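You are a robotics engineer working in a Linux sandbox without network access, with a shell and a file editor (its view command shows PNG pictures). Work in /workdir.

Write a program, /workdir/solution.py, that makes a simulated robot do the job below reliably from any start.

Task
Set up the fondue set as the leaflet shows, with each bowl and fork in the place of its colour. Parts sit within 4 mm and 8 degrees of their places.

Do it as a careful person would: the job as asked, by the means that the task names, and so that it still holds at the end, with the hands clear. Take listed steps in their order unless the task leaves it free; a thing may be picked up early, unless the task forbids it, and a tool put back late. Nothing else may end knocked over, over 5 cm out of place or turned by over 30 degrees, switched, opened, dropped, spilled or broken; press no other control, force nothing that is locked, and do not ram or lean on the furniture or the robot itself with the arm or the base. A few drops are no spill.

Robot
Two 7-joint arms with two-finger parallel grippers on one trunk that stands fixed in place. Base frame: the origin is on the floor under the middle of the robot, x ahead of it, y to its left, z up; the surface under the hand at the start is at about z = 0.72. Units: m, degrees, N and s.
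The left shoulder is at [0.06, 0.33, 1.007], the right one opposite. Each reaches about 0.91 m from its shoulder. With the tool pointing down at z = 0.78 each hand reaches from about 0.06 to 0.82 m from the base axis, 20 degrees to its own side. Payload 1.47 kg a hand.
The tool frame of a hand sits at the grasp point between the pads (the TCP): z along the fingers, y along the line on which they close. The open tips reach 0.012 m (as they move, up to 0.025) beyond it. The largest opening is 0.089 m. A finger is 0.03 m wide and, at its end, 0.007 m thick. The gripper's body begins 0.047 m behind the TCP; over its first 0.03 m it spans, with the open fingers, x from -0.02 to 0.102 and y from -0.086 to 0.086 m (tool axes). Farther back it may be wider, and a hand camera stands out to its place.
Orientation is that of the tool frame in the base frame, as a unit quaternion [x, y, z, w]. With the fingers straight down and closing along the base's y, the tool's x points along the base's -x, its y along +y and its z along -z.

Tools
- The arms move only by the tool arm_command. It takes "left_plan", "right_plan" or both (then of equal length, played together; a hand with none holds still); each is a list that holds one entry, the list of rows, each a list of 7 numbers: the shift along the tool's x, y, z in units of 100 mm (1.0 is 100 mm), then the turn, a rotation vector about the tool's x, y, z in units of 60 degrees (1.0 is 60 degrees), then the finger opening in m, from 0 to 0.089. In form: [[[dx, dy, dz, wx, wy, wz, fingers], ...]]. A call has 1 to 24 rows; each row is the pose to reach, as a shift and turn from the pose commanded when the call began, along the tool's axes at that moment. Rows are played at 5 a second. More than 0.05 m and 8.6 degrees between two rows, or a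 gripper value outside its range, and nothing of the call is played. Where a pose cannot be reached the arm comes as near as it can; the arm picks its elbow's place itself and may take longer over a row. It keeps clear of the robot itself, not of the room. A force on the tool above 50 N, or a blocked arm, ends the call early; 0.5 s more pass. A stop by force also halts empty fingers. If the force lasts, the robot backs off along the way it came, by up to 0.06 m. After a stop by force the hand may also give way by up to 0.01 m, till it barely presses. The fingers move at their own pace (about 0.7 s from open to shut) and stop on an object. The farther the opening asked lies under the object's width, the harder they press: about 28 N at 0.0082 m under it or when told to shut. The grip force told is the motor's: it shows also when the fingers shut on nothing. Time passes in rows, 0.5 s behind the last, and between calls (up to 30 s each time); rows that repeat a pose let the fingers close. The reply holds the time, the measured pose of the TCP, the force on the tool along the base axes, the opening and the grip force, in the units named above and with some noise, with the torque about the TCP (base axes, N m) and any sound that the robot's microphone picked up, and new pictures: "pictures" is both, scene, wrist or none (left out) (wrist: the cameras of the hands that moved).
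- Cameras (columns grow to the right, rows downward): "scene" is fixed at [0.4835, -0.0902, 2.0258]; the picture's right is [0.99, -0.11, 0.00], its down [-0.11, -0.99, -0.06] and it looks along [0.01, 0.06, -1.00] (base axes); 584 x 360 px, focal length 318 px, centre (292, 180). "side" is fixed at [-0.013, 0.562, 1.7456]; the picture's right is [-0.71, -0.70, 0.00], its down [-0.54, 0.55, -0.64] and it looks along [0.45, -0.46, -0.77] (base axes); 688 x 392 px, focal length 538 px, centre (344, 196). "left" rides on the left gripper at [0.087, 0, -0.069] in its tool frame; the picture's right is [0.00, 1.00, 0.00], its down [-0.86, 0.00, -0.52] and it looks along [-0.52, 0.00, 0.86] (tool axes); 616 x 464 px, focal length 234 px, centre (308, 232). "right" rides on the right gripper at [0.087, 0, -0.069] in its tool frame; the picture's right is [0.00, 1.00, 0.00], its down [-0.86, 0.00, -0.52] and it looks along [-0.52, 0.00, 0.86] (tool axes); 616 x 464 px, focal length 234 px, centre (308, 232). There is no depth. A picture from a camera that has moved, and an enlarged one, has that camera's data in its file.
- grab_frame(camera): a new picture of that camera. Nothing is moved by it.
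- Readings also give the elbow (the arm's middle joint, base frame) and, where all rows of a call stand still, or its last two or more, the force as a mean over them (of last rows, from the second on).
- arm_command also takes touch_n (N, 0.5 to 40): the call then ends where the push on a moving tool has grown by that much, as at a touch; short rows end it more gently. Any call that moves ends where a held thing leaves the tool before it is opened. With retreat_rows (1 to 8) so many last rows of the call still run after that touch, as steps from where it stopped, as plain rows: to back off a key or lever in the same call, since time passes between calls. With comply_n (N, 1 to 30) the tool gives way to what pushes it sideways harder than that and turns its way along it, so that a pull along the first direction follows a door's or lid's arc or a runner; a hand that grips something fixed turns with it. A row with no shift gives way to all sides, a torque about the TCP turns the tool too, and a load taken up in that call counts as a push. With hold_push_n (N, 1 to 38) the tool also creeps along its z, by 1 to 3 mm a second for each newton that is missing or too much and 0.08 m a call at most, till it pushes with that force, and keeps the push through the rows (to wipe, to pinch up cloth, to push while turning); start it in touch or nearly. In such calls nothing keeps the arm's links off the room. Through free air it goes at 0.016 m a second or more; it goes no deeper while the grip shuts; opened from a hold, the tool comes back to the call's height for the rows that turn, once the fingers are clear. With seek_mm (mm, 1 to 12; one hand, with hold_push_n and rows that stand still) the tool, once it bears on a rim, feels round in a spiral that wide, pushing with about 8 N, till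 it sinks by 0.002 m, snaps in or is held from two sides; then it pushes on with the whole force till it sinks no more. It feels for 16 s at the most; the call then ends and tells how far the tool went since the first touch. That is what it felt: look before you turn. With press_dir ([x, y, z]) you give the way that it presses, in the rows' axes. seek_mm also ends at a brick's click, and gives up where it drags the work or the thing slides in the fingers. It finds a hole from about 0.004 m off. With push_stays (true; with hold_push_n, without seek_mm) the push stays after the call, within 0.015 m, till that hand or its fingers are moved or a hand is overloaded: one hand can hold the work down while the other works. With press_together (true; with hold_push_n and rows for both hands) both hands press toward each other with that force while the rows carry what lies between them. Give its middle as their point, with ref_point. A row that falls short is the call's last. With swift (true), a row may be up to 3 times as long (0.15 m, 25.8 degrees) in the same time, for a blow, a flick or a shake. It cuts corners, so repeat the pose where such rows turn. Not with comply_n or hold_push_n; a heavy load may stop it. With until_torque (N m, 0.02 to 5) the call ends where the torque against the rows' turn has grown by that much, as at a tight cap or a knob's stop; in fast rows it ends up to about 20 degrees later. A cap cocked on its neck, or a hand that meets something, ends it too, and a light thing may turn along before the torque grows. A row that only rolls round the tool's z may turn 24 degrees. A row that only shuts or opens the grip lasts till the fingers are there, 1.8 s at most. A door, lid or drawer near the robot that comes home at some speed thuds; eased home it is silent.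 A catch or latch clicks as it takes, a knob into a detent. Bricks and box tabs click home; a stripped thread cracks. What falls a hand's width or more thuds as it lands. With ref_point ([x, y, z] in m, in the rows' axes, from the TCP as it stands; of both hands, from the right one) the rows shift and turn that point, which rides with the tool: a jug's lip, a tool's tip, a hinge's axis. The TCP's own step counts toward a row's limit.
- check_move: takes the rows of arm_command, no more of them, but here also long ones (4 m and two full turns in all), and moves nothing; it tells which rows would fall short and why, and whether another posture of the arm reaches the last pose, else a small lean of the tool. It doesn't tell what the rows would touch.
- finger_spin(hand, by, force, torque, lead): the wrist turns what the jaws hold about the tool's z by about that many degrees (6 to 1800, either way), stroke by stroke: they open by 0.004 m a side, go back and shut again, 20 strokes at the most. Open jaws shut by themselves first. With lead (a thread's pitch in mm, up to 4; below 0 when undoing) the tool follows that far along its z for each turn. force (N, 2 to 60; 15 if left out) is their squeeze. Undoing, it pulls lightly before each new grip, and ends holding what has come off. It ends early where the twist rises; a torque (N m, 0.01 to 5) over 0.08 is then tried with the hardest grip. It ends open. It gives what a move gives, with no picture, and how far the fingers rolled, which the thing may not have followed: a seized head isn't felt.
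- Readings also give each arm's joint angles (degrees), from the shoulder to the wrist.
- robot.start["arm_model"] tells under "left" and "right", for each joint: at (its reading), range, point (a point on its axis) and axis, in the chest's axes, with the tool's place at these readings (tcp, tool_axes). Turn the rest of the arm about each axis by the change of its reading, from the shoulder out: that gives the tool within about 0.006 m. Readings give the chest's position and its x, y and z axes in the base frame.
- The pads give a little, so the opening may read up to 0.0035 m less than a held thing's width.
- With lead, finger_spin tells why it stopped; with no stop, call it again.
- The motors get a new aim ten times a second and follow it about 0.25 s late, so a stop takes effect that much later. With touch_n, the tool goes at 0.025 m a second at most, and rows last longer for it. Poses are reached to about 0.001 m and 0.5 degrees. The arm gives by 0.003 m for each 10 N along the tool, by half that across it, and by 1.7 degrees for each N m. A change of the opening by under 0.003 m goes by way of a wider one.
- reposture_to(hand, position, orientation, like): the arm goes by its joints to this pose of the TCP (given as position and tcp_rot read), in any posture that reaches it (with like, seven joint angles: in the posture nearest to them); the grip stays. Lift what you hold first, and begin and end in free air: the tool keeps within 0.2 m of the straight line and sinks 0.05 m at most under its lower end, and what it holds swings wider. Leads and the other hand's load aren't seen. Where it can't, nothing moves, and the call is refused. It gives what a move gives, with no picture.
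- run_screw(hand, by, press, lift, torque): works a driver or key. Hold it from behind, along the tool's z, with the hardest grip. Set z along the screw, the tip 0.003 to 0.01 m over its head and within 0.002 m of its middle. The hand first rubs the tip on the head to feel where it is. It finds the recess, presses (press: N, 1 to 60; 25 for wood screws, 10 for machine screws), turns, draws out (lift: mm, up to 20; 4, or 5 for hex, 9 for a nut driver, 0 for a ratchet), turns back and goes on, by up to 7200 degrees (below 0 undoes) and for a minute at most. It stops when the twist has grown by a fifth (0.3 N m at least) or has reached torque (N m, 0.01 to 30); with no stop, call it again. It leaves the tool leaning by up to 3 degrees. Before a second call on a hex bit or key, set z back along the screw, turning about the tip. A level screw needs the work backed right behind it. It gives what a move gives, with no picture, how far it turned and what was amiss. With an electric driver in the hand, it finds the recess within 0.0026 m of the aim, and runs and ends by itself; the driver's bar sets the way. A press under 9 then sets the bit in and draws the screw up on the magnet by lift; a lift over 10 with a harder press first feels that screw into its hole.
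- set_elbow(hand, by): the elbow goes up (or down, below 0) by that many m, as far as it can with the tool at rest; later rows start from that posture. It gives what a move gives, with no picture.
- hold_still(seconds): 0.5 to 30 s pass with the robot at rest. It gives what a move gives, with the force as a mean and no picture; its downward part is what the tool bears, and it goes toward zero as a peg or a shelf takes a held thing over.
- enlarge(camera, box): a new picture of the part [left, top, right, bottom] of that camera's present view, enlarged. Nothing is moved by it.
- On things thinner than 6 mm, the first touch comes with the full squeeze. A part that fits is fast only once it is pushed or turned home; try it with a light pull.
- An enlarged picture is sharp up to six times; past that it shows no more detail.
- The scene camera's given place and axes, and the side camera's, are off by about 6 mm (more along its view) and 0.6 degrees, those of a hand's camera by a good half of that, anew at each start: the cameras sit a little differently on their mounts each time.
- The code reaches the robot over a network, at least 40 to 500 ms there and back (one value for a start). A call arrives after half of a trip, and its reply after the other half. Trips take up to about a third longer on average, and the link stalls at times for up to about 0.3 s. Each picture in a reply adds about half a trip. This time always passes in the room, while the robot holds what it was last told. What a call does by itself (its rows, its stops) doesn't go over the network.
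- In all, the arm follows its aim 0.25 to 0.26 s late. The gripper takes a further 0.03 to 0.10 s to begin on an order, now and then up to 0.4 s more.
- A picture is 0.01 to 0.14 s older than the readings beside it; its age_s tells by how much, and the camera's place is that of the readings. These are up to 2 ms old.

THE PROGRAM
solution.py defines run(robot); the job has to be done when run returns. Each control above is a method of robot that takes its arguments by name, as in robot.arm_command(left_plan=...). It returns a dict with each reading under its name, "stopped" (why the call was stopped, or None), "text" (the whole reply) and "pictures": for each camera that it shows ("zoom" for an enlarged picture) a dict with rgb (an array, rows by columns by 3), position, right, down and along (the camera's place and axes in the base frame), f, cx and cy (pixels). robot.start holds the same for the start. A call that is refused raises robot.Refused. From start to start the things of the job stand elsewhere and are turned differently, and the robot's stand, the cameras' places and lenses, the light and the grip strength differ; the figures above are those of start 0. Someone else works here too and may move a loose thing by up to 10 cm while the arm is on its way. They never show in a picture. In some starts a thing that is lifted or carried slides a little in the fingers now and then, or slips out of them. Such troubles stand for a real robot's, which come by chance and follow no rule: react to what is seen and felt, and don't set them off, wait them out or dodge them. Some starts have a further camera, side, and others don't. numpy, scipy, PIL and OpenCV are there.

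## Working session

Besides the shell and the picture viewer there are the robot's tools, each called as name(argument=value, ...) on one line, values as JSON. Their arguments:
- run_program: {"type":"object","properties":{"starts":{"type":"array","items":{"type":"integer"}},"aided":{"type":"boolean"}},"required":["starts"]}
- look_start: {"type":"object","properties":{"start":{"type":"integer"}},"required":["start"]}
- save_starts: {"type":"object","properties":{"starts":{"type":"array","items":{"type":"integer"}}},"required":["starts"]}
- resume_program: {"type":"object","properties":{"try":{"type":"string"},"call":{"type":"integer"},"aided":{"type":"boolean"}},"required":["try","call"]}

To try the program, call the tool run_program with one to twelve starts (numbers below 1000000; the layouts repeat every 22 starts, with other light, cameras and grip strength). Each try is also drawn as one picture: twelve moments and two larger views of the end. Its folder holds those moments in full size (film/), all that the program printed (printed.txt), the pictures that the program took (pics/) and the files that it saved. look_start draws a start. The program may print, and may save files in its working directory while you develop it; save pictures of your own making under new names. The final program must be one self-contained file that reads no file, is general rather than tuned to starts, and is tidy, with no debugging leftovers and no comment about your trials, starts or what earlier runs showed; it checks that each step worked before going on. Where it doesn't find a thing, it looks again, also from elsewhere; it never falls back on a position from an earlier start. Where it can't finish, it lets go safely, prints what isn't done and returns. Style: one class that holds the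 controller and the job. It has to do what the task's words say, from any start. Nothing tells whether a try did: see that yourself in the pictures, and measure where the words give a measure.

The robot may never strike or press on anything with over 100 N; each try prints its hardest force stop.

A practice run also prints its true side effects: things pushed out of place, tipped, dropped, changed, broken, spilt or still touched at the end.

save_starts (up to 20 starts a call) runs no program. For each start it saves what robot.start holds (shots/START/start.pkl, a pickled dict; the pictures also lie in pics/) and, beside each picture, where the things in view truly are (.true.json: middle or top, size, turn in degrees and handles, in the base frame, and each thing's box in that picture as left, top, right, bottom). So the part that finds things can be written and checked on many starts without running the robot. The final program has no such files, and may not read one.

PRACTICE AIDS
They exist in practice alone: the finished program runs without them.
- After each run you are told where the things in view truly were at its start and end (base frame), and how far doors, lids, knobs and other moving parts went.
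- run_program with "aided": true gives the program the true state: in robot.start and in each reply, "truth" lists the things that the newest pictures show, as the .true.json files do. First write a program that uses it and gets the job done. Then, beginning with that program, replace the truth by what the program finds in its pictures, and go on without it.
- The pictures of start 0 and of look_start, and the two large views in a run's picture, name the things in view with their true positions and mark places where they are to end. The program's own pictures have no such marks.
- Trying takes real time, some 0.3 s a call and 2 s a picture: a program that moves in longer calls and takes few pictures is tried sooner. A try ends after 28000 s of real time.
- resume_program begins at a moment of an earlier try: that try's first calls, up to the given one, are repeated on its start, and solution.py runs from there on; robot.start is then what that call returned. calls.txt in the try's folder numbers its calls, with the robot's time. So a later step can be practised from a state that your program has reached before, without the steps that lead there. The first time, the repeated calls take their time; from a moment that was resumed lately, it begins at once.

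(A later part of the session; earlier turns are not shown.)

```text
hand would fall short': 'row 4, 5, 6, 7, 8, 9, 10, 11 (row 4: the arm is stretched; short by 0.037 m and 0.0 degrees; no clear posture reaches the last pose from here)', 'truth': [{'name': 'fondue board', 'centre': [0.543, -0.072, 0.779], 'size': [0.3, 0.21, 0.118], 'yaw': -175.0, 'tilt': 0, 'foot_top_z': [0.72, 0.838]}, {'name': 'stand leg', 'centre': [0.415, 0.195, 0.768], 'size': [0.012, 0.012, 0.076], 'yaw': -90.0, 'tilt': 0, 'foot_top_z': [0.73, 0.806]}, {'name': 'stand leg', 'centre': [0.47, 0.195, 0.768], 'size': [0.012, 0.012, 0.076], 'yaw': -90.0, 'tilt': 0, 'foot_top_z': [0.73, 0.806]}, {'name': 'stand leg', 'centre': [0.525, 0.195, 0.768], 'size': [0.012, 0.012, 0.076], 'yaw': -90.0, 'tilt': 0, 'foot_top_z': [0.73, 0.806]}, {'name': 'candle cup', 'centre': [0.335, -0.457, 0.732], 'size': [0.045, 0.045, 0.024], 'yaw': -179.0, 'tilt': 0, 'foot_top_z': [0.72, 0.744]}, {'name': 'tea light', 'centre': [0.463, -0.606, 0.728], 'size': [0.038, 0.038, 0.016], 'yaw': 92.0, 'tilt': 0, 'foot_top_z': [0.72, 0.736]}, {'name': 'pot ring', 'centre': [0.597, -0.278, 0.744], 'size': [0.118, 0.118, 0.008], 'yaw': -90.0, 'tilt': 0, 'foot_top_z': [0.74, 0.748]}, {'name': 'fondue pot', 'centre': [0.455, -0.31, 0.758], 'size': [0.11, 0.173, 0.06], 'yaw': 0.0, 'tilt': 0, 'foot_top_z': [0.728, 0.788]}, {'name': 'fondue lid', 'centre': [0.624, -0.478, 0.75], 'size': [0.112, 0.112, 0.042], 'yaw': -127.0, 'tilt': 11, 'foot_top_z': [0.714, 0.785]}, {'name': 'red dip bowl', 'centre': [0.409, 0.284, 0.749], 'size': [0.054, 0.054, 0.042], 'yaw': 88.0, 'tilt': 0, 'foot_top_z': [0.728, 0.77]}, {'name': 'red fondue fork', 'centre': [0.64, 0.245, 0.824], 'size': [0.013, 0.013, 0.156], 'yaw': -90.0, 'tilt': 0, 'foot_top_z': [0.746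, 0.902]}, {'name': 'yellow dip bowl', 'centre': [0.579, 0.402, 0.741], 'size': [0.054, 0.054, 0.042], 'yaw': -24.0, 'tilt': 0, 'foot_top_z': [0.72, 0.762]}, {'name': 'yellow fondue fork', 'centre': [0.64, 0.345, 0.824], 'size': [0.013, 0.013, 0.156], 'yaw': -90.0, 'tilt': 0, 'foot_top_z': [0.746, 0.902]}, {'name': 'green dip bowl', 'centre': [0.477, 0.375, 0.749], 'size': [0.054, 0.054, 0.042], 'yaw': -178.0, 'tilt': 0, 'foot_top_z': [0.728, 0.77]}, {'name': 'green fondue fork', 'centre': [0.64, 0.195, 0.824], 'size': [0.013, 0.013, 0.156], 'yaw': -90.0, 'tilt': 0, 'foot_top_z': [0.746, 0.902]}, {'name': 'blue dip bowl', 'centre': [0.671, 0.102, 0.741], 'size': [0.054, 0.054, 0.042], 'yaw': -55.0, 'tilt': 0, 'foot_top_z': [0.72, 0.762]}], 'pictures': {}}

start 3: the program ran to its end; ended at 43 s after 34 calls; force stops 0; side effects: none; picture: runs/010_start3/film.png
truly, at the start (base frame, m): fondue board middle [0.645, -0.08, 0.779], turned -90.0 degrees; stand leg middle [0.553, 0.148, 0.768], turned -82.0 degrees; stand leg middle [0.607, 0.156, 0.768], turned -82.0 degrees; stand leg middle [0.661, 0.164, 0.768], turned -82.0 degrees; candle cup middle [0.43, -0.539, 0.732], turned 22.0 degrees; tea light middle [0.789, -0.227, 0.728], turned -98.0 degrees; pot ring middle [0.699, -0.341, 0.744], turned -93.0 degrees; fondue pot middle [0.429, -0.125, 0.75], turned -145.0 degrees; fondue lid middle [0.461, -0.33, 0.746], turned 148.0 degrees; red dip bowl middle [0.446, 0.289, 0.741], turned 29.0 degrees; red fondue fork middle [0.768, 0.229, 0.824], turned -82.0 degrees; yellow dip bowl middle [0.439, 0.092, 0.741], turned 86.0 degrees; yellow fondue fork middle [0.755, 0.328, 0.824], turned -82.0 degrees; green dip bowl middle [0.618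, 0.332, 0.749], turned 91.0 degrees; green fondue fork middle [0.775, 0.18, 0.824], turned -82.0 degrees; blue dip bowl middle [0.645, 0.259, 0.749], turned 85.0 degrees
truly, at the end (base frame, m): fondue board middle [0.645, -0.08, 0.779], turned -90.0 degrees; stand leg middle [0.553, 0.148, 0.768], turned -82.0 degrees; stand leg middle [0.607, 0.156, 0.768], turned -82.0 degrees; stand leg middle [0.661, 0.164, 0.768], turned -82.0 degrees; candle cup middle [0.43, -0.539, 0.732], turned 22.0 degrees; tea light middle [0.789, -0.227, 0.728], turned -98.0 degrees; pot ring middle [0.699, -0.341, 0.744], turned -93.0 degrees; fondue pot middle [0.429, -0.125, 0.75], turned -145.0 degrees; fondue lid middle [0.461, -0.33, 0.746], turned 148.0 degrees; red dip bowl middle [0.446, 0.289, 0.741], turned 29.0 degrees; red fondue fork middle [0.768, 0.229, 0.824], turned -82.0 degrees; yellow dip bowl middle [0.439, 0.092, 0.741], turned 86.0 degrees; yellow fondue fork middle [0.755, 0.328, 0.824], turned -82.0 degrees; green dip bowl middle [0.618, 0.332, 0.749], turned 91.0 degrees; green fondue fork middle [0.775, 0.18, 0.824], turned -82.0 degrees; blue dip bowl middle [0.645, 0.259, 0.749], turned 85.0 degrees
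w 4, 5, 6, 7, 8, 9, 10, 11 (row 4: the arm is stretched; short by 0.037 m and 0.0 degrees; no clear posture reaches the last pose from here)', 'truth': [{'name': 'fondue board', 'centre': [0.645, -0.08, 0.779], 'size': [0.3, 0.21, 0.118], 'yaw': -90.0, 'tilt': 0, 'foot_top_z': [0.72, 0.838]}, {'name': 'stand leg', 'centre': [0.553, 0.148, 0.768], 'size': [0.012, 0.012, 0.076], 'yaw': -82.0, 'tilt': 0, 'foot_top_z': [0.73, 0.806]}, {'name': 'stand leg', 'centre': [0.607, 0.156, 0.768], 'size': [0.012, 0.012, 0.076], 'yaw': -82.0, 'tilt': 0, 'foot_top_z': [0.73, 0.806]}, {'name': 'stand leg', 'centre': [0.661, 0.164, 0.768], 'size': [0.012, 0.012, 0.076], 'yaw': -82.0, 'tilt': 0, 'foot_top_z': [0.73, 0.806]}, {'name': 'candle cup', 'centre': [0.43, -0.539, 0.732], 'size': [0.045, 0.045, 0.024], 'yaw': 22.0, 'tilt': 0, 'foot_top_z': [0.72, 0.744]}, {'name': 'tea light', 'centre': [0.789, -0.227, 0.728], 'size': [0.038, 0.038, 0.016], 'yaw': -98.0, 'tilt': 0, 'foot_top_z': [0.72, 0.736]}, {'name': 'pot ring', 'centre': [0.699, -0.341, 0.744], 'size': [0.118, 0.118, 0.008], 'yaw': -93.0, 'tilt': 0, 'foot_top_z': [0.74, 0.748]}, {'name': 'fondue pot', 'centre': [0.429, -0.125, 0.75], 'size': [0.11, 0.173, 0.06], 'yaw': -145.0, 'tilt': 0, 'foot_top_z': [0.72, 0.78]}, {'name': 'fondue lid', 'centre': [0.461, -0.33, 0.746], 'size': [0.112, 0.112, 0.042], 'yaw': 148.0, 'tilt': 6, 'foot_top_z': [0.717, 0.775]}, {'name': 'red dip bowl', 'centre': [0.446, 0.289, 0.741], 'size': [0.054, 0.054, 0.042], 'yaw': 29.0, 'tilt': 0, 'foot_top_z': [0.72, 0.762]}, {'name': 'red fondue fork', 'centre': [0.768, 0.229, 0.824], 'size': [0.013, 0.013, 0.156], 'yaw': -82.0, 'tilt': 0, 'foot_top_z': [0.746, 0.902]}, {'name': 'yellow dip bowl', 'centre': [0.439, 0.092, 0.741], 'size': [0.054, 0.054, 0.042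], 'yaw': 86.0, 'tilt': 0, 'foot_top_z': [0.72, 0.762]}, {'name': 'yellow fondue fork', 'centre': [0.755, 0.328, 0.824], 'size': [0.013, 0.013, 0.156], 'yaw': -82.0, 'tilt': 0, 'foot_top_z': [0.746, 0.902]}, {'name': 'green dip bowl', 'centre': [0.618, 0.332, 0.749], 'size': [0.054, 0.054, 0.042], 'yaw': 91.0, 'tilt': 0, 'foot_top_z': [0.728, 0.77]}, {'name': 'green fondue fork', 'centre': [0.775, 0.18, 0.824], 'size': [0.013, 0.013, 0.156], 'yaw': -82.0, 'tilt': 0, 'foot_top_z': [0.746, 0.902]}, {'name': 'blue dip bowl', 'centre': [0.645, 0.259, 0.749], 'size': [0.054, 0.054, 0.042], 'yaw': 85.0, 'tilt': 0, 'foot_top_z': [0.728, 0.77]}], 'pictures': {}}
no view l_cal-75
no view l_cal75

start 4: the program ran to its end; ended at 50 s after 34 calls; force stops 0; side effects: none; picture: runs/010_start4/film.png
truly, at the start (base frame, m): fondue board middle [0.667, -0.126, 0.779], turned -95.0 degrees; stand leg middle [0.515, 0.095, 0.768], turned -90.0 degrees; stand leg middle [0.57, 0.095, 0.768], turned -90.0 degrees; stand leg middle [0.625, 0.095, 0.768], turned -90.0 degrees; candle cup middle [0.453, -0.203, 0.732], turned -58.0 degrees; tea light middle [0.578, -0.658, 0.728], turned 14.0 degrees; pot ring middle [0.71, -0.383, 0.744], turned -86.0 degrees; fondue pot middle [0.57, -0.424, 0.758], turned 4.0 degrees; fondue lid middle [0.769, -0.554, 0.754], turned 73.0 degrees; red dip bowl middle [0.718, 0.312, 0.741], turned 147.0 degrees; red fondue fork middle [0.74, 0.145, 0.824], turned -90.0 degrees; yellow dip bowl middle [0.449, -0.049, 0.741], turned 39.0 degrees; yellow fondue fork middle [0.74, 0.245, 0.824], turned -90.0 degrees; green dip bowl middle [0.855, 0.244, 0.741], turned -37.0 degrees; green fondue fork middle [0.74,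 0.095, 0.824], turned -90.0 degrees; blue dip bowl middle [0.438, 0.224, 0.741], turned 60.0 degrees
truly, at the end (base frame, m): fondue board middle [0.667, -0.126, 0.779], turned -95.0 degrees; stand leg middle [0.515, 0.095, 0.768], turned -90.0 degrees; stand leg middle [0.57, 0.095, 0.768], turned -90.0 degrees; stand leg middle [0.625, 0.095, 0.768], turned -90.0 degrees; candle cup middle [0.453, -0.203, 0.732], turned -58.0 degrees; tea light middle [0.578, -0.658, 0.728], turned 14.0 degrees; pot ring middle [0.71, -0.383, 0.744], turned -86.0 degrees; fondue pot middle [0.57, -0.424, 0.758], turned 4.0 degrees; fondue lid middle [0.769, -0.554, 0.754], turned 73.0 degrees; red dip bowl middle [0.718, 0.312, 0.741], turned 147.0 degrees; red fondue fork middle [0.74, 0.145, 0.824], turned -90.0 degrees; yellow dip bowl middle [0.449, -0.049, 0.741], turned 39.0 degrees; yellow fondue fork middle [0.74, 0.245, 0.824], turned -90.0 degrees; green dip bowl middle [0.855, 0.244, 0.741], turned -37.0 degrees; green fondue fork middle [0.74, 0.095, 0.824], turned -90.0 degrees; blue dip bowl middle [0.438, 0.224, 0.741], turned 60.0 degrees
 4, 5, 6, 7, 8, 9, 10, 11 (row 4: the arm is stretched; short by 0.037 m and 0.0 degrees; no clear posture reaches the last pose from here)', 'truth': [{'name': 'fondue board', 'centre': [0.667, -0.126, 0.779], 'size': [0.3, 0.21, 0.118], 'yaw': -95.0, 'tilt': 0, 'foot_top_z': [0.72, 0.838]}, {'name': 'stand leg', 'centre': [0.515, 0.095, 0.768], 'size': [0.012, 0.012, 0.076], 'yaw': -90.0, 'tilt': 0, 'foot_top_z': [0.73, 0.806]}, {'name': 'stand leg', 'centre': [0.57, 0.095, 0.768], 'size': [0.012, 0.012, 0.076], 'yaw': -90.0, 'tilt': 0, 'foot_top_z': [0.73, 0.806]}, {'name': 'stand leg', 'centre': [0.625, 0.095, 0.768], 'size':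 [0.012, 0.012, 0.076], 'yaw': -90.0, 'tilt': 0, 'foot_top_z': [0.73, 0.806]}, {'name': 'candle cup', 'centre': [0.453, -0.203, 0.732], 'size': [0.045, 0.045, 0.024], 'yaw': -58.0, 'tilt': 0, 'foot_top_z': [0.72, 0.744]}, {'name': 'tea light', 'centre': [0.578, -0.658, 0.728], 'size': [0.038, 0.038, 0.016], 'yaw': 14.0, 'tilt': 0, 'foot_top_z': [0.72, 0.736]}, {'name': 'pot ring', 'centre': [0.71, -0.383, 0.744], 'size': [0.118, 0.118, 0.008], 'yaw': -86.0, 'tilt': 0, 'foot_top_z': [0.74, 0.748]}, {'name': 'fondue pot', 'centre': [0.57, -0.424, 0.758], 'size': [0.11, 0.173, 0.06], 'yaw': 4.0, 'tilt': 0, 'foot_top_z': [0.728, 0.788]}, {'name': 'fondue lid', 'centre': [0.769, -0.554, 0.754], 'size': [0.112, 0.112, 0.042], 'yaw': 73.0, 'tilt': 14, 'foot_top_z': [0.716, 0.793]}, {'name': 'red dip bowl', 'centre': [0.718, 0.312, 0.741], 'size': [0.054, 0.054, 0.042], 'yaw': 147.0, 'tilt': 0, 'foot_top_z': [0.72, 0.762]}, {'name': 'red fondue fork', 'centre': [0.74, 0.145, 0.824], 'size': [0.013, 0.013, 0.156], 'yaw': -90.0, 'tilt': 0, 'foot_top_z': [0.746, 0.902]}, {'name': 'yellow dip bowl', 'centre': [0.449, -0.049, 0.741], 'size': [0.054, 0.054, 0.042], 'yaw': 39.0, 'tilt': 0, 'foot_top_z': [0.72, 0.762]}, {'name': 'yellow fondue fork', 'centre': [0.74, 0.245, 0.824], 'size': [0.013, 0.013, 0.156], 'yaw': -90.0, 'tilt': 0, 'foot_top_z': [0.746, 0.902]}, {'name': 'green dip bowl', 'centre': [0.855, 0.244, 0.741], 'size': [0.054, 0.054, 0.042], 'yaw': -37.0, 'tilt': 0, 'foot_top_z': [0.72, 0.762]}, {'name': 'green fondue fork', 'centre': [0.74, 0.095, 0.824], 'size': [0.013, 0.013, 0.156], 'yaw': -90.0, 'tilt': 0, 'foot_top_z': [0.746, 0.902]}, {'name': 'blue dip bowl', 'centre': [0.438, 0.224, 0.741], 'size': [0.054, 0.054, 0.042], 'yaw': 60.0, 'tilt': 0, 'foot_top_z': [0.72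, 0.762]}], 'pictures': {}}
no view l_cal-75
no view l_cal75

start 5: the program ran to its end; ended at 52 s after 40 calls; force stops 0; side effects: none; picture: runs/010_start5/film.png
truly, at the start (base frame, m): fondue board middle [0.586, -0.036, 0.779], turned 85.0 degrees; stand leg middle [0.396, 0.187, 0.768], turned -92.0 degrees; stand leg middle [0.451, 0.185, 0.768], turned -92.0 degrees; stand leg middle [0.506, 0.183, 0.768], turned -92.0 degrees; candle cup middle [0.328, -0.519, 0.732], turned 111.0 degrees; tea light middle [0.485, -0.438, 0.736], turned -90.0 degrees; pot ring middle [0.597, -0.278, 0.744], turned -90.0 degrees; fondue pot middle [0.368, -0.3, 0.755], turned 0.0 degrees; fondue lid middle [0.638, -0.484, 0.749], turned 179.0 degrees; red dip bowl middle [0.775, 0.291, 0.741], turned 1.0 degrees; red fondue fork middle [0.623, 0.229, 0.824], turned -92.0 degrees; yellow dip bowl middle [0.566, 0.249, 0.749], turned 26.0 degrees; yellow fondue fork middle [0.627, 0.329, 0.824], turned -92.0 degrees; green dip bowl middle [0.494, 0.409, 0.741], turned 140.0 degrees; green fondue fork middle [0.621, 0.179, 0.824], turned -92.0 degrees; blue dip bowl middle [0.351, 0.255, 0.745], turned -2.0 degrees
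truly, at the end (base frame, m): fondue board middle [0.586, -0.036, 0.779], turned 85.0 degrees; stand leg middle [0.396, 0.187, 0.768], turned -92.0 degrees; stand leg middle [0.451, 0.185, 0.768], turned -92.0 degrees; stand leg middle [0.506, 0.183, 0.768], turned -92.0 degrees; candle cup middle [0.328, -0.519, 0.732], turned 111.0 degrees; tea light middle [0.485, -0.438, 0.736], turned -90.0 degrees; pot ring middle [0.597, -0.278, 0.744], turned -90.0 degrees; fondue pot middle [0.368, -0.3, 0.755], turned 0.0 degrees; fondue lid middle [0.638, -0.484, 0.749], turned 179.0 degrees; red dip bowl middle [0.775, 0.291, 0.741], turned 1.0 degrees; red fondue fork middle [0.623, 0.229, 0.824], turned -92.0 degrees; yellow dip bowl middle [0.566, 0.249, 0.749], turned 26.0 degrees; yellow fondue fork middle [0.627, 0.329, 0.824], turned -92.0 degrees; green dip bowl middle [0.494, 0.409, 0.741], turned 140.0 degrees; green fondue fork middle [0.621, 0.179, 0.824], turned -92.0 degrees; blue dip bowl middle [0.351, 0.255, 0.745], turned -2.0 degrees
and would fall short': 'row 4, 5, 6, 7, 8, 9, 10, 11 (row 4: the arm is stretched; short by 0.037 m and 0.0 degrees; no clear posture reaches the last pose from here)', 'truth': [{'name': 'fondue board', 'centre': [0.586, -0.036, 0.779], 'size': [0.3, 0.21, 0.118], 'yaw': 85.0, 'tilt': 0, 'foot_top_z': [0.72, 0.838]}, {'name': 'stand leg', 'centre': [0.396, 0.187, 0.768], 'size': [0.012, 0.012, 0.076], 'yaw': -92.0, 'tilt': 0, 'foot_top_z': [0.73, 0.806]}, {'name': 'stand leg', 'centre': [0.451, 0.185, 0.768], 'size': [0.012, 0.012, 0.076], 'yaw': -92.0, 'tilt': 0, 'foot_top_z': [0.73, 0.806]}, {'name': 'stand leg', 'centre': [0.506, 0.183, 0.768], 'size': [0.012, 0.012, 0.076], 'yaw': -92.0, 'tilt': 0, 'foot_top_z': [0.73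, 0.806]}, {'name': 'candle cup', 'centre': [0.328, -0.519, 0.732], 'size': [0.045, 0.045, 0.024], 'yaw': 111.0, 'tilt': 0, 'foot_top_z': [0.72, 0.744]}, {'name': 'tea light', 'centre': [0.485, -0.438, 0.736], 'size': [0.038, 0.038, 0.016], 'yaw': -90.0, 'tilt': 0, 'foot_top_z': [0.728, 0.744]}, {'name': 'pot ring', 'centre': [0.597, -0.278, 0.744], 'size': [0.118, 0.118, 0.008], 'yaw': -90.0, 'tilt': 0, 'foot_top_z': [0.74, 0.748]}, {'name': 'fondue pot', 'centre': [0.368, -0.3, 0.755], 'size': [0.11, 0.173, 0.06], 'yaw': 0.0, 'tilt': 10, 'foot_top_z': [0.716, 0.795]}, {'name': 'fondue lid', 'centre': [0.638, -0.484, 0.749], 'size': [0.112, 0.112, 0.042], 'yaw': 179.0, 'tilt': 10, 'foot_top_z': [0.717, 0.782]}, {'name': 'red dip bowl', 'centre': [0.775, 0.291, 0.741], 'size': [0.054, 0.054, 0.042], 'yaw': 1.0, 'tilt': 0, 'foot_top_z': [0.72, 0.762]}, {'name': 'red fondue fork', 'centre': [0.623, 0.229, 0.824], 'size': [0.013, 0.013, 0.156], 'yaw': -92.0, 'tilt': 0, 'foot_top_z': [0.746, 0.902]}, {'name': 'yellow dip bowl', 'centre': [0.566, 0.249, 0.749], 'size': [0.054, 0.054, 0.042], 'yaw': 26.0, 'tilt': 0, 'foot_top_z': [0.728, 0.77]}, {'name': 'yellow fondue fork', 'centre': [0.627, 0.329, 0.824], 'size': [0.013, 0.013, 0.156], 'yaw': -92.0, 'tilt': 0, 'foot_top_z': [0.746, 0.902]}, {'name': 'green dip bowl', 'centre': [0.494, 0.409, 0.741], 'size': [0.054, 0.054, 0.042], 'yaw': 140.0, 'tilt': 0, 'foot_top_z': [0.72, 0.762]}, {'name': 'green fondue fork', 'centre': [0.621, 0.179, 0.824], 'size': [0.013, 0.013, 0.156], 'yaw': -92.0, 'tilt': 0, 'foot_top_z': [0.746, 0.902]}, {'name': 'blue dip bowl', 'centre': [0.351, 0.255, 0.745], 'size': [0.054, 0.054, 0.042], 'yaw': -2.0, 'tilt': 15, 'foot_top_z': [0.718, 0.772]}], 'pictures': {}}

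start 6: the program ran to its end; ended at 52 s after 40 calls; force stops 0; side effects: none; picture: runs/010_start6/film.png
truly, at the start (base frame, m): fondue board middle [0.508, -0.032, 0.779], turned -172.0 degrees; stand leg middle [0.419, 0.179, 0.768], turned -95.0 degrees; stand leg middle [0.474, 0.174, 0.768], turned -95.0 degrees; stand leg middle [0.529, 0.169, 0.768], turned -95.0 degrees; candle cup middle [0.588, -0.543, 0.732], turned 8.0 degrees; tea light middle [0.768, -0.318, 0.728], turned -162.0 degrees; pot ring middle [0.597, -0.278, 0.744], turned -90.0 degrees; fondue pot middle [0.394, -0.302, 0.758], turned -27.0 degrees; fondue lid middle [0.597, -0.406, 0.757], turned -90.0 degrees; red dip bowl middle [0.409, 0.318, 0.749], turned -81.0 degrees; red fondue fork middle [0.648, 0.208, 0.824], turned -95.0 degrees; yellow dip bowl middle [0.558, 0.237, 0.749], turned 129.0 degrees; yellow fondue fork middle [0.657, 0.307, 0.824], turned -95.0 degrees; green dip bowl middle [0.592, 0.329, 0.749], turned -172.0 degrees; green fondue fork middle [0.643, 0.158, 0.824], turned -95.0 degrees; blue dip bowl middle [0.336, 0.176, 0.741], turned 136.0 degrees
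truly, at the end (base frame, m): fondue board middle [0.508, -0.032, 0.779], turned -172.0 degrees; stand leg middle [0.419, 0.179, 0.768], turned -95.0 degrees; stand leg middle [0.474, 0.174, 0.768], turned -95.0 degrees; stand leg middle [0.529, 0.169, 0.768], turned -95.0 degrees; candle cup middle [0.588, -0.543, 0.732], turned 8.0 degrees; tea light middle [0.768, -0.318, 0.728], turned -162.0 degrees; pot ring middle [0.597, -0.278, 0.744], turned -90.0 degrees; fondue pot middle [0.394, -0.302, 0.758], turned -27.0 degrees; fondue lid middle [0.597, -0.406, 0.757], turned -90.0 degrees; red dip bowl middle [0.409, 0.318, 0.749], turned -81.0 degrees; red fondue fork middle [0.648, 0.208, 0.824], turned -95.0 degrees; yellow dip bowl middle [0.558, 0.237, 0.749], turned 129.0 degrees; yellow fondue fork middle [0.657, 0.307, 0.824], turned -95.0 degrees; green dip bowl middle [0.592, 0.329, 0.749], turned -172.0 degrees; green fondue fork middle [0.643, 0.158, 0.824], turned -95.0 degrees; blue dip bowl middle [0.336, 0.176, 0.741], turned 136.0 degrees
ould fall short': 'row 4, 5, 6, 7, 8, 9, 10, 11 (row 4: the arm is stretched; short by 0.037 m and 0.0 degrees; no clear posture reaches the last pose from here)', 'truth': [{'name': 'fondue board', 'centre': [0.508, -0.032, 0.779], 'size': [0.3, 0.21, 0.118], 'yaw': -172.0, 'tilt': 0, 'foot_top_z': [0.72, 0.838]}, {'name': 'stand leg', 'centre': [0.419, 0.179, 0.768], 'size': [0.012, 0.012, 0.076], 'yaw': -95.0, 'tilt': 0, 'foot_top_z': [0.73, 0.806]}, {'name': 'stand leg', 'centre': [0.474, 0.174, 0.768], 'size': [0.012, 0.012, 0.076], 'yaw': -95.0, 'tilt': 0, 'foot_top_z': [0.73, 0.806]}, {'name': 'stand leg', 'centre': [0.529, 0.169, 0.768], 'size': [0.012, 0.012, 0.076], 'yaw': -95.0, 'tilt': 0, 'foot_top_z':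 [0.73, 0.806]}, {'name': 'candle cup', 'centre': [0.588, -0.543, 0.732], 'size': [0.045, 0.045, 0.024], 'yaw': 8.0, 'tilt': 0, 'foot_top_z': [0.72, 0.744]}, {'name': 'tea light', 'centre': [0.768, -0.318, 0.728], 'size': [0.038, 0.038, 0.016], 'yaw': -162.0, 'tilt': 0, 'foot_top_z': [0.72, 0.736]}, {'name': 'pot ring', 'centre': [0.597, -0.278, 0.744], 'size': [0.118, 0.118, 0.008], 'yaw': -90.0, 'tilt': 0, 'foot_top_z': [0.74, 0.748]}, {'name': 'fondue pot', 'centre': [0.394, -0.302, 0.758], 'size': [0.11, 0.173, 0.06], 'yaw': -27.0, 'tilt': 0, 'foot_top_z': [0.728, 0.788]}, {'name': 'fondue lid', 'centre': [0.597, -0.406, 0.757], 'size': [0.112, 0.112, 0.042], 'yaw': -90.0, 'tilt': 0, 'foot_top_z': [0.736, 0.778]}, {'name': 'red dip bowl', 'centre': [0.409, 0.318, 0.749], 'size': [0.054, 0.054, 0.042], 'yaw': -81.0, 'tilt': 0, 'foot_top_z': [0.728, 0.77]}, {'name': 'red fondue fork', 'centre': [0.648, 0.208, 0.824], 'size': [0.013, 0.013, 0.156], 'yaw': -95.0, 'tilt': 0, 'foot_top_z': [0.746, 0.902]}, {'name': 'yellow dip bowl', 'centre': [0.558, 0.237, 0.749], 'size': [0.054, 0.054, 0.042], 'yaw': 129.0, 'tilt': 0, 'foot_top_z': [0.728, 0.77]}, {'name': 'yellow fondue fork', 'centre': [0.657, 0.307, 0.824], 'size': [0.013, 0.013, 0.156], 'yaw': -95.0, 'tilt': 0, 'foot_top_z': [0.746, 0.902]}, {'name': 'green dip bowl', 'centre': [0.592, 0.329, 0.749], 'size': [0.054, 0.054, 0.042], 'yaw': -172.0, 'tilt': 0, 'foot_top_z': [0.728, 0.77]}, {'name': 'green fondue fork', 'centre': [0.643, 0.158, 0.824], 'size': [0.013, 0.013, 0.156], 'yaw': -95.0, 'tilt': 0, 'foot_top_z': [0.746, 0.902]}, {'name': 'blue dip bowl', 'centre': [0.336, 0.176, 0.741], 'size': [0.054, 0.054, 0.042], 'yaw': 136.0, 'tilt': 0, 'foot_top_z': [0.72, 0.762]}], 'pictures': {}}

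start 7: the program ran to its end; ended at 65 s after 40 calls; force stops 0; side effects: none; picture: runs/010_start7/film.png
truly, at the start (base frame, m): fondue board middle [0.623, -0.027, 0.779], turned -179.0 degrees; stand leg middle [0.515, 0.195, 0.768], turned -90.0 degrees; stand leg middle [0.57, 0.195, 0.768], turned -90.0 degrees; stand leg middle [0.625, 0.195, 0.768], turned -90.0 degrees; candle cup middle [0.443, -0.259, 0.732], turned -134.0 degrees; tea light middle [0.439, -0.354, 0.728], turned 109.0 degrees; pot ring middle [0.711, -0.287, 0.744], turned -94.0 degrees; fondue pot middle [0.567, -0.309, 0.758], turned -4.0 degrees; fondue lid middle [0.704, -0.494, 0.749], turned -38.0 degrees; red dip bowl middle [0.744, 0.432, 0.741], turned -74.0 degrees; red fondue fork middle [0.74, 0.245, 0.824], turned -90.0 degrees; yellow dip bowl middle [0.434, 0.278, 0.741], turned -47.0 degrees; yellow fondue fork middle [0.74, 0.345, 0.824], turned -90.0 degrees; green dip bowl middle [0.845, 0.356, 0.741], turned -37.0 degrees; green fondue fork middle [0.74, 0.195, 0.824], turned -90.0 degrees; blue dip bowl middle [0.528, 0.416, 0.741], turned 140.0 degrees
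truly, at the end (base frame, m): fondue board middle [0.623, -0.027, 0.779], turned -179.0 degrees; stand leg middle [0.515, 0.195, 0.768], turned -90.0 degrees; stand leg middle [0.57, 0.195, 0.768], turned -90.0 degrees; stand leg middle [0.625, 0.195, 0.768], turned -90.0 degrees; candle cup middle [0.443, -0.259, 0.732], turned -134.0 degrees; tea light middle [0.439, -0.354, 0.728], turned 109.0 degrees; pot ring middle [0.711, -0.287, 0.744], turned -94.0 degrees; fondue pot middle [0.567, -0.309, 0.758], turned -4.0 degrees; fondue lid middle [0.704, -0.494, 0.749], turned -38.0 degrees; red dip bowl middle [0.744, 0.432, 0.741], turned -74.0 degrees; red fondue fork middle [0.74, 0.245, 0.824], turned -90.0 degrees; yellow dip bowl middle [0.434, 0.278, 0.741], turned -47.0 degrees; yellow fondue fork middle [0.74, 0.345, 0.824], turned -90.0 degrees; green dip bowl middle [0.845, 0.356, 0.741], turned -37.0 degrees; green fondue fork middle [0.74, 0.195, 0.824], turned -90.0 degrees; blue dip bowl middle [0.528, 0.416, 0.741], turned 140.0 degrees
d would fall short': 'row 4, 5, 6, 7, 8, 9, 10, 11 (row 4: the arm is stretched; short by 0.038 m and 0.0 degrees; no clear posture reaches the last pose from here)', 'truth': [{'name': 'fondue board', 'centre': [0.623, -0.027, 0.779], 'size': [0.3, 0.21, 0.118], 'yaw': -179.0, 'tilt': 0, 'foot_top_z': [0.72, 0.838]}, {'name': 'stand leg', 'centre': [0.515, 0.195, 0.768], 'size': [0.012, 0.012, 0.076], 'yaw': -90.0, 'tilt': 0, 'foot_top_z': [0.73, 0.806]}, {'name': 'stand leg', 'centre': [0.57, 0.195, 0.768], 'size': [0.012, 0.012, 0.076], 'yaw': -90.0, 'tilt': 0, 'foot_top_z': [0.73, 0.806]}, {'name': 'stand leg', 'centre': [0.625, 0.195, 0.768], 'size': [0.012, 0.012, 0.076], 'yaw': -90.0, 'tilt': 0, 'foot_top_z':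 [0.73, 0.806]}, {'name': 'candle cup', 'centre': [0.443, -0.259, 0.732], 'size': [0.045, 0.045, 0.024], 'yaw': -134.0, 'tilt': 0, 'foot_top_z': [0.72, 0.744]}, {'name': 'tea light', 'centre': [0.439, -0.354, 0.728], 'size': [0.038, 0.038, 0.016], 'yaw': 109.0, 'tilt': 0, 'foot_top_z': [0.72, 0.736]}, {'name': 'pot ring', 'centre': [0.711, -0.287, 0.744], 'size': [0.118, 0.118, 0.008], 'yaw': -94.0, 'tilt': 0, 'foot_top_z': [0.74, 0.748]}, {'name': 'fondue pot', 'centre': [0.567, -0.309, 0.758], 'size': [0.11, 0.173, 0.06], 'yaw': -4.0, 'tilt': 0, 'foot_top_z': [0.728, 0.788]}, {'name': 'fondue lid', 'centre': [0.704, -0.494, 0.749], 'size': [0.112, 0.112, 0.042], 'yaw': -38.0, 'tilt': 10, 'foot_top_z': [0.715, 0.783]}, {'name': 'red dip bowl', 'centre': [0.744, 0.432, 0.741], 'size': [0.054, 0.054, 0.042], 'yaw': -74.0, 'tilt': 0, 'foot_top_z': [0.72, 0.762]}, {'name': 'red fondue fork', 'centre': [0.74, 0.245, 0.824], 'size': [0.013, 0.013, 0.156], 'yaw': -90.0, 'tilt': 0, 'foot_top_z': [0.746, 0.902]}, {'name': 'yellow dip bowl', 'centre': [0.434, 0.278, 0.741], 'size': [0.054, 0.054, 0.042], 'yaw': -47.0, 'tilt': 0, 'foot_top_z': [0.72, 0.762]}, {'name': 'yellow fondue fork', 'centre': [0.74, 0.345, 0.824], 'size': [0.013, 0.013, 0.156], 'yaw': -90.0, 'tilt': 0, 'foot_top_z': [0.746, 0.902]}, {'name': 'green dip bowl', 'centre': [0.845, 0.356, 0.741], 'size': [0.054, 0.054, 0.042], 'yaw': -37.0, 'tilt': 0, 'foot_top_z': [0.72, 0.762]}, {'name': 'green fondue fork', 'centre': [0.74, 0.195, 0.824], 'size': [0.013, 0.013, 0.156], 'yaw': -90.0, 'tilt': 0, 'foot_top_z': [0.746, 0.902]}, {'name': 'blue dip bowl', 'centre': [0.528, 0.416, 0.741], 'size': [0.054, 0.054, 0.042], 'yaw': 140.0, 'tilt': 0, 'foot_top_z': [0.72, 0.762]}], 'pictures': {}}

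start 8: the program ran to its end; ended at 52 s after 40 calls; force stops 0; side effects: none; picture: runs/010_start8/film.png
truly, at the start (base frame, m): fondue board middle [0.591, -0.108, 0.779], turned 4.0 degrees; stand leg middle [0.486, 0.062, 0.768], turned -90.0 degrees; stand leg middle [0.541, 0.061, 0.768], turned -90.0 degrees; stand leg middle [0.596, 0.061, 0.768], turned -90.0 degrees; candle cup middle [0.555, -0.595, 0.732], turned -95.0 degrees; tea light middle [0.591, -0.513, 0.736], turned 25.0 degrees; pot ring middle [0.663, -0.334, 0.744], turned -93.0 degrees; fondue pot middle [0.442, -0.417, 0.758], turned -163.0 degrees; fondue lid middle [0.727, -0.518, 0.75], turned -20.0 degrees; red dip bowl middle [0.743, 0.291, 0.741], turned -2.0 degrees; red fondue fork middle [0.711, 0.111, 0.824], turned -90.0 degrees; yellow dip bowl middle [0.497, 0.152, 0.749], turned -34.0 degrees; yellow fondue fork middle [0.711, 0.211, 0.824], turned -90.0 degrees; green dip bowl middle [0.463, 0.298, 0.741], turned 93.0 degrees; green fondue fork middle [0.711, 0.061, 0.824], turned -90.0 degrees; blue dip bowl middle [0.635, 0.233, 0.749], turned -102.0 degrees
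truly, at the end (base frame, m): fondue board middle [0.591, -0.108, 0.779], turned 4.0 degrees; stand leg middle [0.486, 0.062, 0.768], turned -90.0 degrees; stand leg middle [0.541, 0.061, 0.768], turned -90.0 degrees; stand leg middle [0.596, 0.061, 0.768], turned -90.0 degrees; candle cup middle [0.555, -0.595, 0.732], turned -95.0 degrees; tea light middle [0.591, -0.513, 0.736], turned 25.0 degrees; pot ring middle [0.663, -0.334, 0.744], turned -93.0 degrees; fondue pot middle [0.442, -0.417, 0.758], turned -163.0 degrees; fondue lid middle [0.727, -0.518, 0.75], turned -20.0 degrees; red dip bowl middle [0.743, 0.291, 0.741], turned -2.0 degrees; red fondue fork middle [0.711, 0.111, 0.824], turned -90.0 degrees; yellow dip bowl middle [0.497, 0.152, 0.749], turned -34.0 degrees; yellow fondue fork middle [0.711, 0.211, 0.824], turned -90.0 degrees; green dip bowl middle [0.463, 0.298, 0.741], turned 93.0 degrees; green fondue fork middle [0.711, 0.061, 0.824], turned -90.0 degrees; blue dip bowl middle [0.635, 0.233, 0.749], turned -102.0 degrees
d would fall short': 'row 4, 5, 6, 7, 8, 9, 10, 11 (row 4: the arm is stretched; short by 0.037 m and 0.0 degrees; no clear posture reaches the last pose from here)', 'truth': [{'name': 'fondue board', 'centre': [0.591, -0.108, 0.779], 'size': [0.3, 0.21, 0.118], 'yaw': 4.0, 'tilt': 0, 'foot_top_z': [0.72, 0.838]}, {'name': 'stand leg', 'centre': [0.486, 0.062, 0.768], 'size': [0.012, 0.012, 0.076], 'yaw': -90.0, 'tilt': 0, 'foot_top_z': [0.73, 0.806]}, {'name': 'stand leg', 'centre': [0.541, 0.061, 0.768], 'size': [0.012, 0.012, 0.076], 'yaw': -90.0, 'tilt': 0, 'foot_top_z': [0.73, 0.806]}, {'name': 'stand leg', 'centre': [0.596, 0.061, 0.768], 'size': [0.012, 0.012, 0.076], 'yaw': -90.0, 'tilt': 0, 'foot_top_z': [0.73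, 0.806]}, {'name': 'candle cup', 'centre': [0.555, -0.595, 0.732], 'size': [0.045, 0.045, 0.024], 'yaw': -95.0, 'tilt': 0, 'foot_top_z': [0.72, 0.744]}, {'name': 'tea light', 'centre': [0.591, -0.513, 0.736], 'size': [0.038, 0.038, 0.016], 'yaw': 25.0, 'tilt': 0, 'foot_top_z': [0.728, 0.744]}, {'name': 'pot ring', 'centre': [0.663, -0.334, 0.744], 'size': [0.118, 0.118, 0.008], 'yaw': -93.0, 'tilt': 0, 'foot_top_z': [0.74, 0.748]}, {'name': 'fondue pot', 'centre': [0.442, -0.417, 0.758], 'size': [0.11, 0.173, 0.06], 'yaw': -163.0, 'tilt': 0, 'foot_top_z': [0.728, 0.788]}, {'name': 'fondue lid', 'centre': [0.727, -0.518, 0.75], 'size': [0.112, 0.112, 0.042], 'yaw': -20.0, 'tilt': 11, 'foot_top_z': [0.717, 0.783]}, {'name': 'red dip bowl', 'centre': [0.743, 0.291, 0.741], 'size': [0.054, 0.054, 0.042], 'yaw': -2.0, 'tilt': 0, 'foot_top_z': [0.72, 0.762]}, {'name': 'red fondue fork', 'centre': [0.711, 0.111, 0.824], 'size': [0.013, 0.013, 0.156], 'yaw': -90.0, 'tilt': 0, 'foot_top_z': [0.746, 0.902]}, {'name': 'yellow dip bowl', 'centre': [0.497, 0.152, 0.749], 'size': [0.054, 0.054, 0.042], 'yaw': -34.0, 'tilt': 0, 'foot_top_z': [0.728, 0.77]}, {'name': 'yellow fondue fork', 'centre': [0.711, 0.211, 0.824], 'size': [0.013, 0.013, 0.156], 'yaw': -90.0, 'tilt': 0, 'foot_top_z': [0.746, 0.902]}, {'name': 'green dip bowl', 'centre': [0.463, 0.298, 0.741], 'size': [0.054, 0.054, 0.042], 'yaw': 93.0, 'tilt': 0, 'foot_top_z': [0.72, 0.762]}, {'name': 'green fondue fork', 'centre': [0.711, 0.061, 0.824], 'size': [0.013, 0.013, 0.156], 'yaw': -90.0, 'tilt': 0, 'foot_top_z': [0.746, 0.902]}, {'name': 'blue dip bowl', 'centre': [0.635, 0.233, 0.749], 'size': [0.054, 0.054, 0.042], 'yaw': -102.0, 'tilt': 0, 'foot_top_z': [0.728, 0.77]}], 'pictures': {}}

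start 9: the program ran to its end; ended at 59 s after 40 calls; force stops 0; side effects: none; picture: runs/010_start9/film.png
truly, at the start (base frame, m): fondue board middle [0.479, -0.025, 0.779], turned 11.0 degrees; stand leg middle [0.415, 0.195, 0.768], turned -90.0 degrees; stand leg middle [0.47, 0.195, 0.768], turned -90.0 degrees; stand leg middle [0.525, 0.195, 0.768], turned -90.0 degrees; candle cup middle [0.535, -0.403, 0.74], turned 129.0 degrees; tea light middle [0.47, -0.542, 0.728], turned -76.0 degrees; pot ring middle [0.613, -0.293, 0.744], turned -90.0 degrees; fondue pot middle [0.339, -0.278, 0.75], turned 1.0 degrees; fondue lid middle [0.666, -0.463, 0.754], turned -138.0 degrees; red dip bowl middle [0.348, 0.175, 0.741], turned 37.0 degrees; red fondue fork middle [0.64, 0.245, 0.824], turned -90.0 degrees; yellow dip bowl middle [0.472, 0.251, 0.749], turned 167.0 degrees; yellow fondue fork middle [0.64, 0.345, 0.824], turned -90.0 degrees; green dip bowl middle [0.582, 0.281, 0.749], turned -119.0 degrees; green fondue fork middle [0.64, 0.195, 0.824], turned -90.0 degrees; blue dip bowl middle [0.84, 0.308, 0.741], turned -129.0 degrees
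truly, at the end (base frame, m): fondue board middle [0.479, -0.025, 0.779], turned 11.0 degrees; stand leg middle [0.415, 0.195, 0.768], turned -90.0 degrees; stand leg middle [0.47, 0.195, 0.768], turned -90.0 degrees; stand leg middle [0.525, 0.195, 0.768], turned -90.0 degrees; candle cup middle [0.535, -0.403, 0.74], turned 129.0 degrees; tea light middle [0.47, -0.542, 0.728], turned -76.0 degrees; pot ring middle [0.613, -0.293, 0.744], turned -90.0 degrees; fondue pot middle [0.339, -0.278, 0.75], turned 1.0 degrees; fondue lid middle [0.666, -0.463, 0.754], turned -138.0 degrees; red dip bowl middle [0.348, 0.175, 0.741], turned 37.0 degrees; red fondue fork middle [0.64, 0.245, 0.824], turned -90.0 degrees; yellow dip bowl middle [0.472, 0.251, 0.749], turned 167.0 degrees; yellow fondue fork middle [0.64, 0.345, 0.824], turned -90.0 degrees; green dip bowl middle [0.582, 0.281, 0.749], turned -119.0 degrees; green fondue fork middle [0.64, 0.195, 0.824], turned -90.0 degrees; blue dip bowl middle [0.84, 0.308, 0.741], turned -129.0 degrees
ght hand would fall short': 'row 4, 5, 6, 7, 8, 9, 10, 11 (row 4: the arm is stretched; short by 0.038 m and 0.0 degrees; no clear posture reaches the last pose from here)', 'truth': [{'name': 'fondue board', 'centre': [0.479, -0.025, 0.779], 'size': [0.3, 0.21, 0.118], 'yaw': 11.0, 'tilt': 0, 'foot_top_z': [0.72, 0.838]}, {'name': 'stand leg', 'centre': [0.415, 0.195, 0.768], 'size': [0.012, 0.012, 0.076], 'yaw': -90.0, 'tilt': 0, 'foot_top_z': [0.73, 0.806]}, {'name': 'stand leg', 'centre': [0.47, 0.195, 0.768], 'size': [0.012, 0.012, 0.076], 'yaw': -90.0, 'tilt': 0, 'foot_top_z': [0.73, 0.806]}, {'name': 'stand leg', 'centre': [0.525, 0.195, 0.768], 'size': [0.012, 0.012, 0.076], 'yaw': -90.0, 'tilt': 0, 'foot_top_z': [0.73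, 0.806]}, {'name': 'candle cup', 'centre': [0.535, -0.403, 0.74], 'size': [0.045, 0.045, 0.024], 'yaw': 129.0, 'tilt': 0, 'foot_top_z': [0.728, 0.752]}, {'name': 'tea light', 'centre': [0.47, -0.542, 0.728], 'size': [0.038, 0.038, 0.016], 'yaw': -76.0, 'tilt': 0, 'foot_top_z': [0.72, 0.736]}, {'name': 'pot ring', 'centre': [0.613, -0.293, 0.744], 'size': [0.118, 0.118, 0.008], 'yaw': -90.0, 'tilt': 0, 'foot_top_z': [0.74, 0.748]}, {'name': 'fondue pot', 'centre': [0.339, -0.278, 0.75], 'size': [0.11, 0.173, 0.06], 'yaw': 1.0, 'tilt': 0, 'foot_top_z': [0.72, 0.78]}, {'name': 'fondue lid', 'centre': [0.666, -0.463, 0.754], 'size': [0.112, 0.112, 0.042], 'yaw': -138.0, 'tilt': 16, 'foot_top_z': [0.712, 0.796]}, {'name': 'red dip bowl', 'centre': [0.348, 0.175, 0.741], 'size': [0.054, 0.054, 0.042], 'yaw': 37.0, 'tilt': 0, 'foot_top_z': [0.72, 0.762]}, {'name': 'red fondue fork', 'centre': [0.64, 0.245, 0.824], 'size': [0.013, 0.013, 0.156], 'yaw': -90.0, 'tilt': 0, 'foot_top_z': [0.746, 0.902]}, {'name': 'yellow dip bowl', 'centre': [0.472, 0.251, 0.749], 'size': [0.054, 0.054, 0.042], 'yaw': 167.0, 'tilt': 0, 'foot_top_z': [0.728, 0.77]}, {'name': 'yellow fondue fork', 'centre': [0.64, 0.345, 0.824], 'size': [0.013, 0.013, 0.156], 'yaw': -90.0, 'tilt': 0, 'foot_top_z': [0.746, 0.902]}, {'name': 'green dip bowl', 'centre': [0.582, 0.281, 0.749], 'size': [0.054, 0.054, 0.042], 'yaw': -119.0, 'tilt': 0, 'foot_top_z': [0.728, 0.77]}, {'name': 'green fondue fork', 'centre': [0.64, 0.195, 0.824], 'size': [0.013, 0.013, 0.156], 'yaw': -90.0, 'tilt': 0, 'foot_top_z': [0.746, 0.902]}, {'name': 'blue dip bowl', 'centre': [0.84, 0.308, 0.741], 'size': [0.054, 0.054, 0.042], 'yaw': -129.0, 'tilt': 0, 'foot_top_z': [0.72, 0.762]}], 'pictures': {}}

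start 10: the program ran to its end; ended at 50 s after 40 calls; force stops 0; side effects: none; picture: runs/010_start10/film.png
truly, at the start (base frame, m): fondue board middle [0.604, -0.022, 0.779], turned -98.0 degrees; stand leg middle [0.536, 0.234, 0.768], turned -90.0 degrees; stand leg middle [0.591, 0.234, 0.768], turned -90.0 degrees; stand leg middle [0.646, 0.234, 0.768], turned -90.0 degrees; candle cup middle [0.39, -0.501, 0.732], turned -96.0 degrees; tea light middle [0.611, -0.546, 0.728], turned 166.0 degrees; pot ring middle [0.647, -0.278, 0.744], turned -90.0 degrees; fondue pot middle [0.404, -0.352, 0.749], turned -94.0 degrees; fondue lid middle [0.499, -0.521, 0.741], turned 0.0 degrees; red dip bowl middle [0.64, 0.394, 0.749], turned 3.0 degrees; red fondue fork middle [0.761, 0.284, 0.824], turned -90.0 degrees; yellow dip bowl middle [0.421, 0.338, 0.741], turned 68.0 degrees; yellow fondue fork middle [0.761, 0.384, 0.824], turned -90.0 degrees; green dip bowl middle [0.389, 0.067, 0.741], turned -60.0 degrees; green fondue fork middle [0.761, 0.234, 0.824], turned -90.0 degrees; blue dip bowl middle [0.629, 0.3, 0.749], turned 33.0 degrees
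truly, at the end (base frame, m): fondue board middle [0.604, -0.022, 0.779], turned -98.0 degrees; stand leg middle [0.536, 0.234, 0.768], turned -90.0 degrees; stand leg middle [0.591, 0.234, 0.768], turned -90.0 degrees; stand leg middle [0.646, 0.234, 0.768], turned -90.0 degrees; candle cup middle [0.39, -0.501, 0.732], turned -96.0 degrees; tea light middle [0.611, -0.546, 0.728], turned 166.0 degrees; pot ring middle [0.647, -0.278, 0.744], turned -90.0 degrees; fondue pot middle [0.404, -0.352, 0.749], turned -94.0 degrees; fondue lid middle [0.499, -0.521, 0.741], turned 0.0 degrees; red dip bowl middle [0.64, 0.394, 0.749], turned 3.0 degrees; red fondue fork middle [0.761, 0.284, 0.824], turned -90.0 degrees; yellow dip bowl middle [0.421, 0.338, 0.741], turned 68.0 degrees; yellow fondue fork middle [0.761, 0.384, 0.824], turned -90.0 degrees; green dip bowl middle [0.389, 0.067, 0.741], turned -60.0 degrees; green fondue fork middle [0.761, 0.234, 0.824], turned -90.0 degrees; blue dip bowl middle [0.629, 0.3, 0.749], turned 33.0 degrees
right hand would fall short': 'row 4, 5, 6, 7, 8, 9, 10, 11 (row 4: the arm is stretched; short by 0.037 m and 0.0 degrees; no clear posture reaches the last pose from here)', 'truth': [{'name': 'fondue board', 'centre': [0.604, -0.022, 0.779], 'size': [0.3, 0.21, 0.118], 'yaw': -98.0, 'tilt': 0, 'foot_top_z': [0.72, 0.838]}, {'name': 'stand leg', 'centre': [0.536, 0.234, 0.768], 'size': [0.012, 0.012, 0.076], 'yaw': -90.0, 'tilt': 0, 'foot_top_z': [0.73, 0.806]}, {'name': 'stand leg', 'centre': [0.591, 0.234, 0.768], 'size': [0.012, 0.012, 0.076], 'yaw': -90.0, 'tilt': 0, 'foot_top_z': [0.73, 0.806]}, {'name': 'stand leg', 'centre': [0.646, 0.234, 0.768], 'size': [0.012, 0.012, 0.076], 'yaw': -90.0, 'tilt': 0, 'foot_top_z':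 [0.73, 0.806]}, {'name': 'candle cup', 'centre': [0.39, -0.501, 0.732], 'size': [0.045, 0.045, 0.024], 'yaw': -96.0, 'tilt': 0, 'foot_top_z': [0.72, 0.744]}, {'name': 'tea light', 'centre': [0.611, -0.546, 0.728], 'size': [0.038, 0.038, 0.016], 'yaw': 166.0, 'tilt': 0, 'foot_top_z': [0.72, 0.736]}, {'name': 'pot ring', 'centre': [0.647, -0.278, 0.744], 'size': [0.118, 0.118, 0.008], 'yaw': -90.0, 'tilt': 0, 'foot_top_z': [0.74, 0.748]}, {'name': 'fondue pot', 'centre': [0.404, -0.352, 0.749], 'size': [0.11, 0.173, 0.06], 'yaw': -94.0, 'tilt': 20, 'foot_top_z': [0.69, 0.808]}, {'name': 'fondue lid', 'centre': [0.499, -0.521, 0.741], 'size': [0.112, 0.112, 0.042], 'yaw': 0.0, 'tilt': 1, 'foot_top_z': [0.72, 0.763]}, {'name': 'red dip bowl', 'centre': [0.64, 0.394, 0.749], 'size': [0.054, 0.054, 0.042], 'yaw': 3.0, 'tilt': 0, 'foot_top_z': [0.728, 0.77]}, {'name': 'red fondue fork', 'centre': [0.761, 0.284, 0.824], 'size': [0.013, 0.013, 0.156], 'yaw': -90.0, 'tilt': 0, 'foot_top_z': [0.746, 0.902]}, {'name': 'yellow dip bowl', 'centre': [0.421, 0.338, 0.741], 'size': [0.054, 0.054, 0.042], 'yaw': 68.0, 'tilt': 0, 'foot_top_z': [0.72, 0.762]}, {'name': 'yellow fondue fork', 'centre': [0.761, 0.384, 0.824], 'size': [0.013, 0.013, 0.156], 'yaw': -90.0, 'tilt': 0, 'foot_top_z': [0.746, 0.902]}, {'name': 'green dip bowl', 'centre': [0.389, 0.067, 0.741], 'size': [0.054, 0.054, 0.042], 'yaw': -60.0, 'tilt': 0, 'foot_top_z': [0.72, 0.762]}, {'name': 'green fondue fork', 'centre': [0.761, 0.234, 0.824], 'size': [0.013, 0.013, 0.156], 'yaw': -90.0, 'tilt': 0, 'foot_top_z': [0.746, 0.902]}, {'name': 'blue dip bowl', 'centre': [0.629, 0.3, 0.749], 'size': [0.054, 0.054, 0.042], 'yaw': 33.0, 'tilt': 0, 'foot_top_z': [0.728, 0.77]}], 'pictures': {}}
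```

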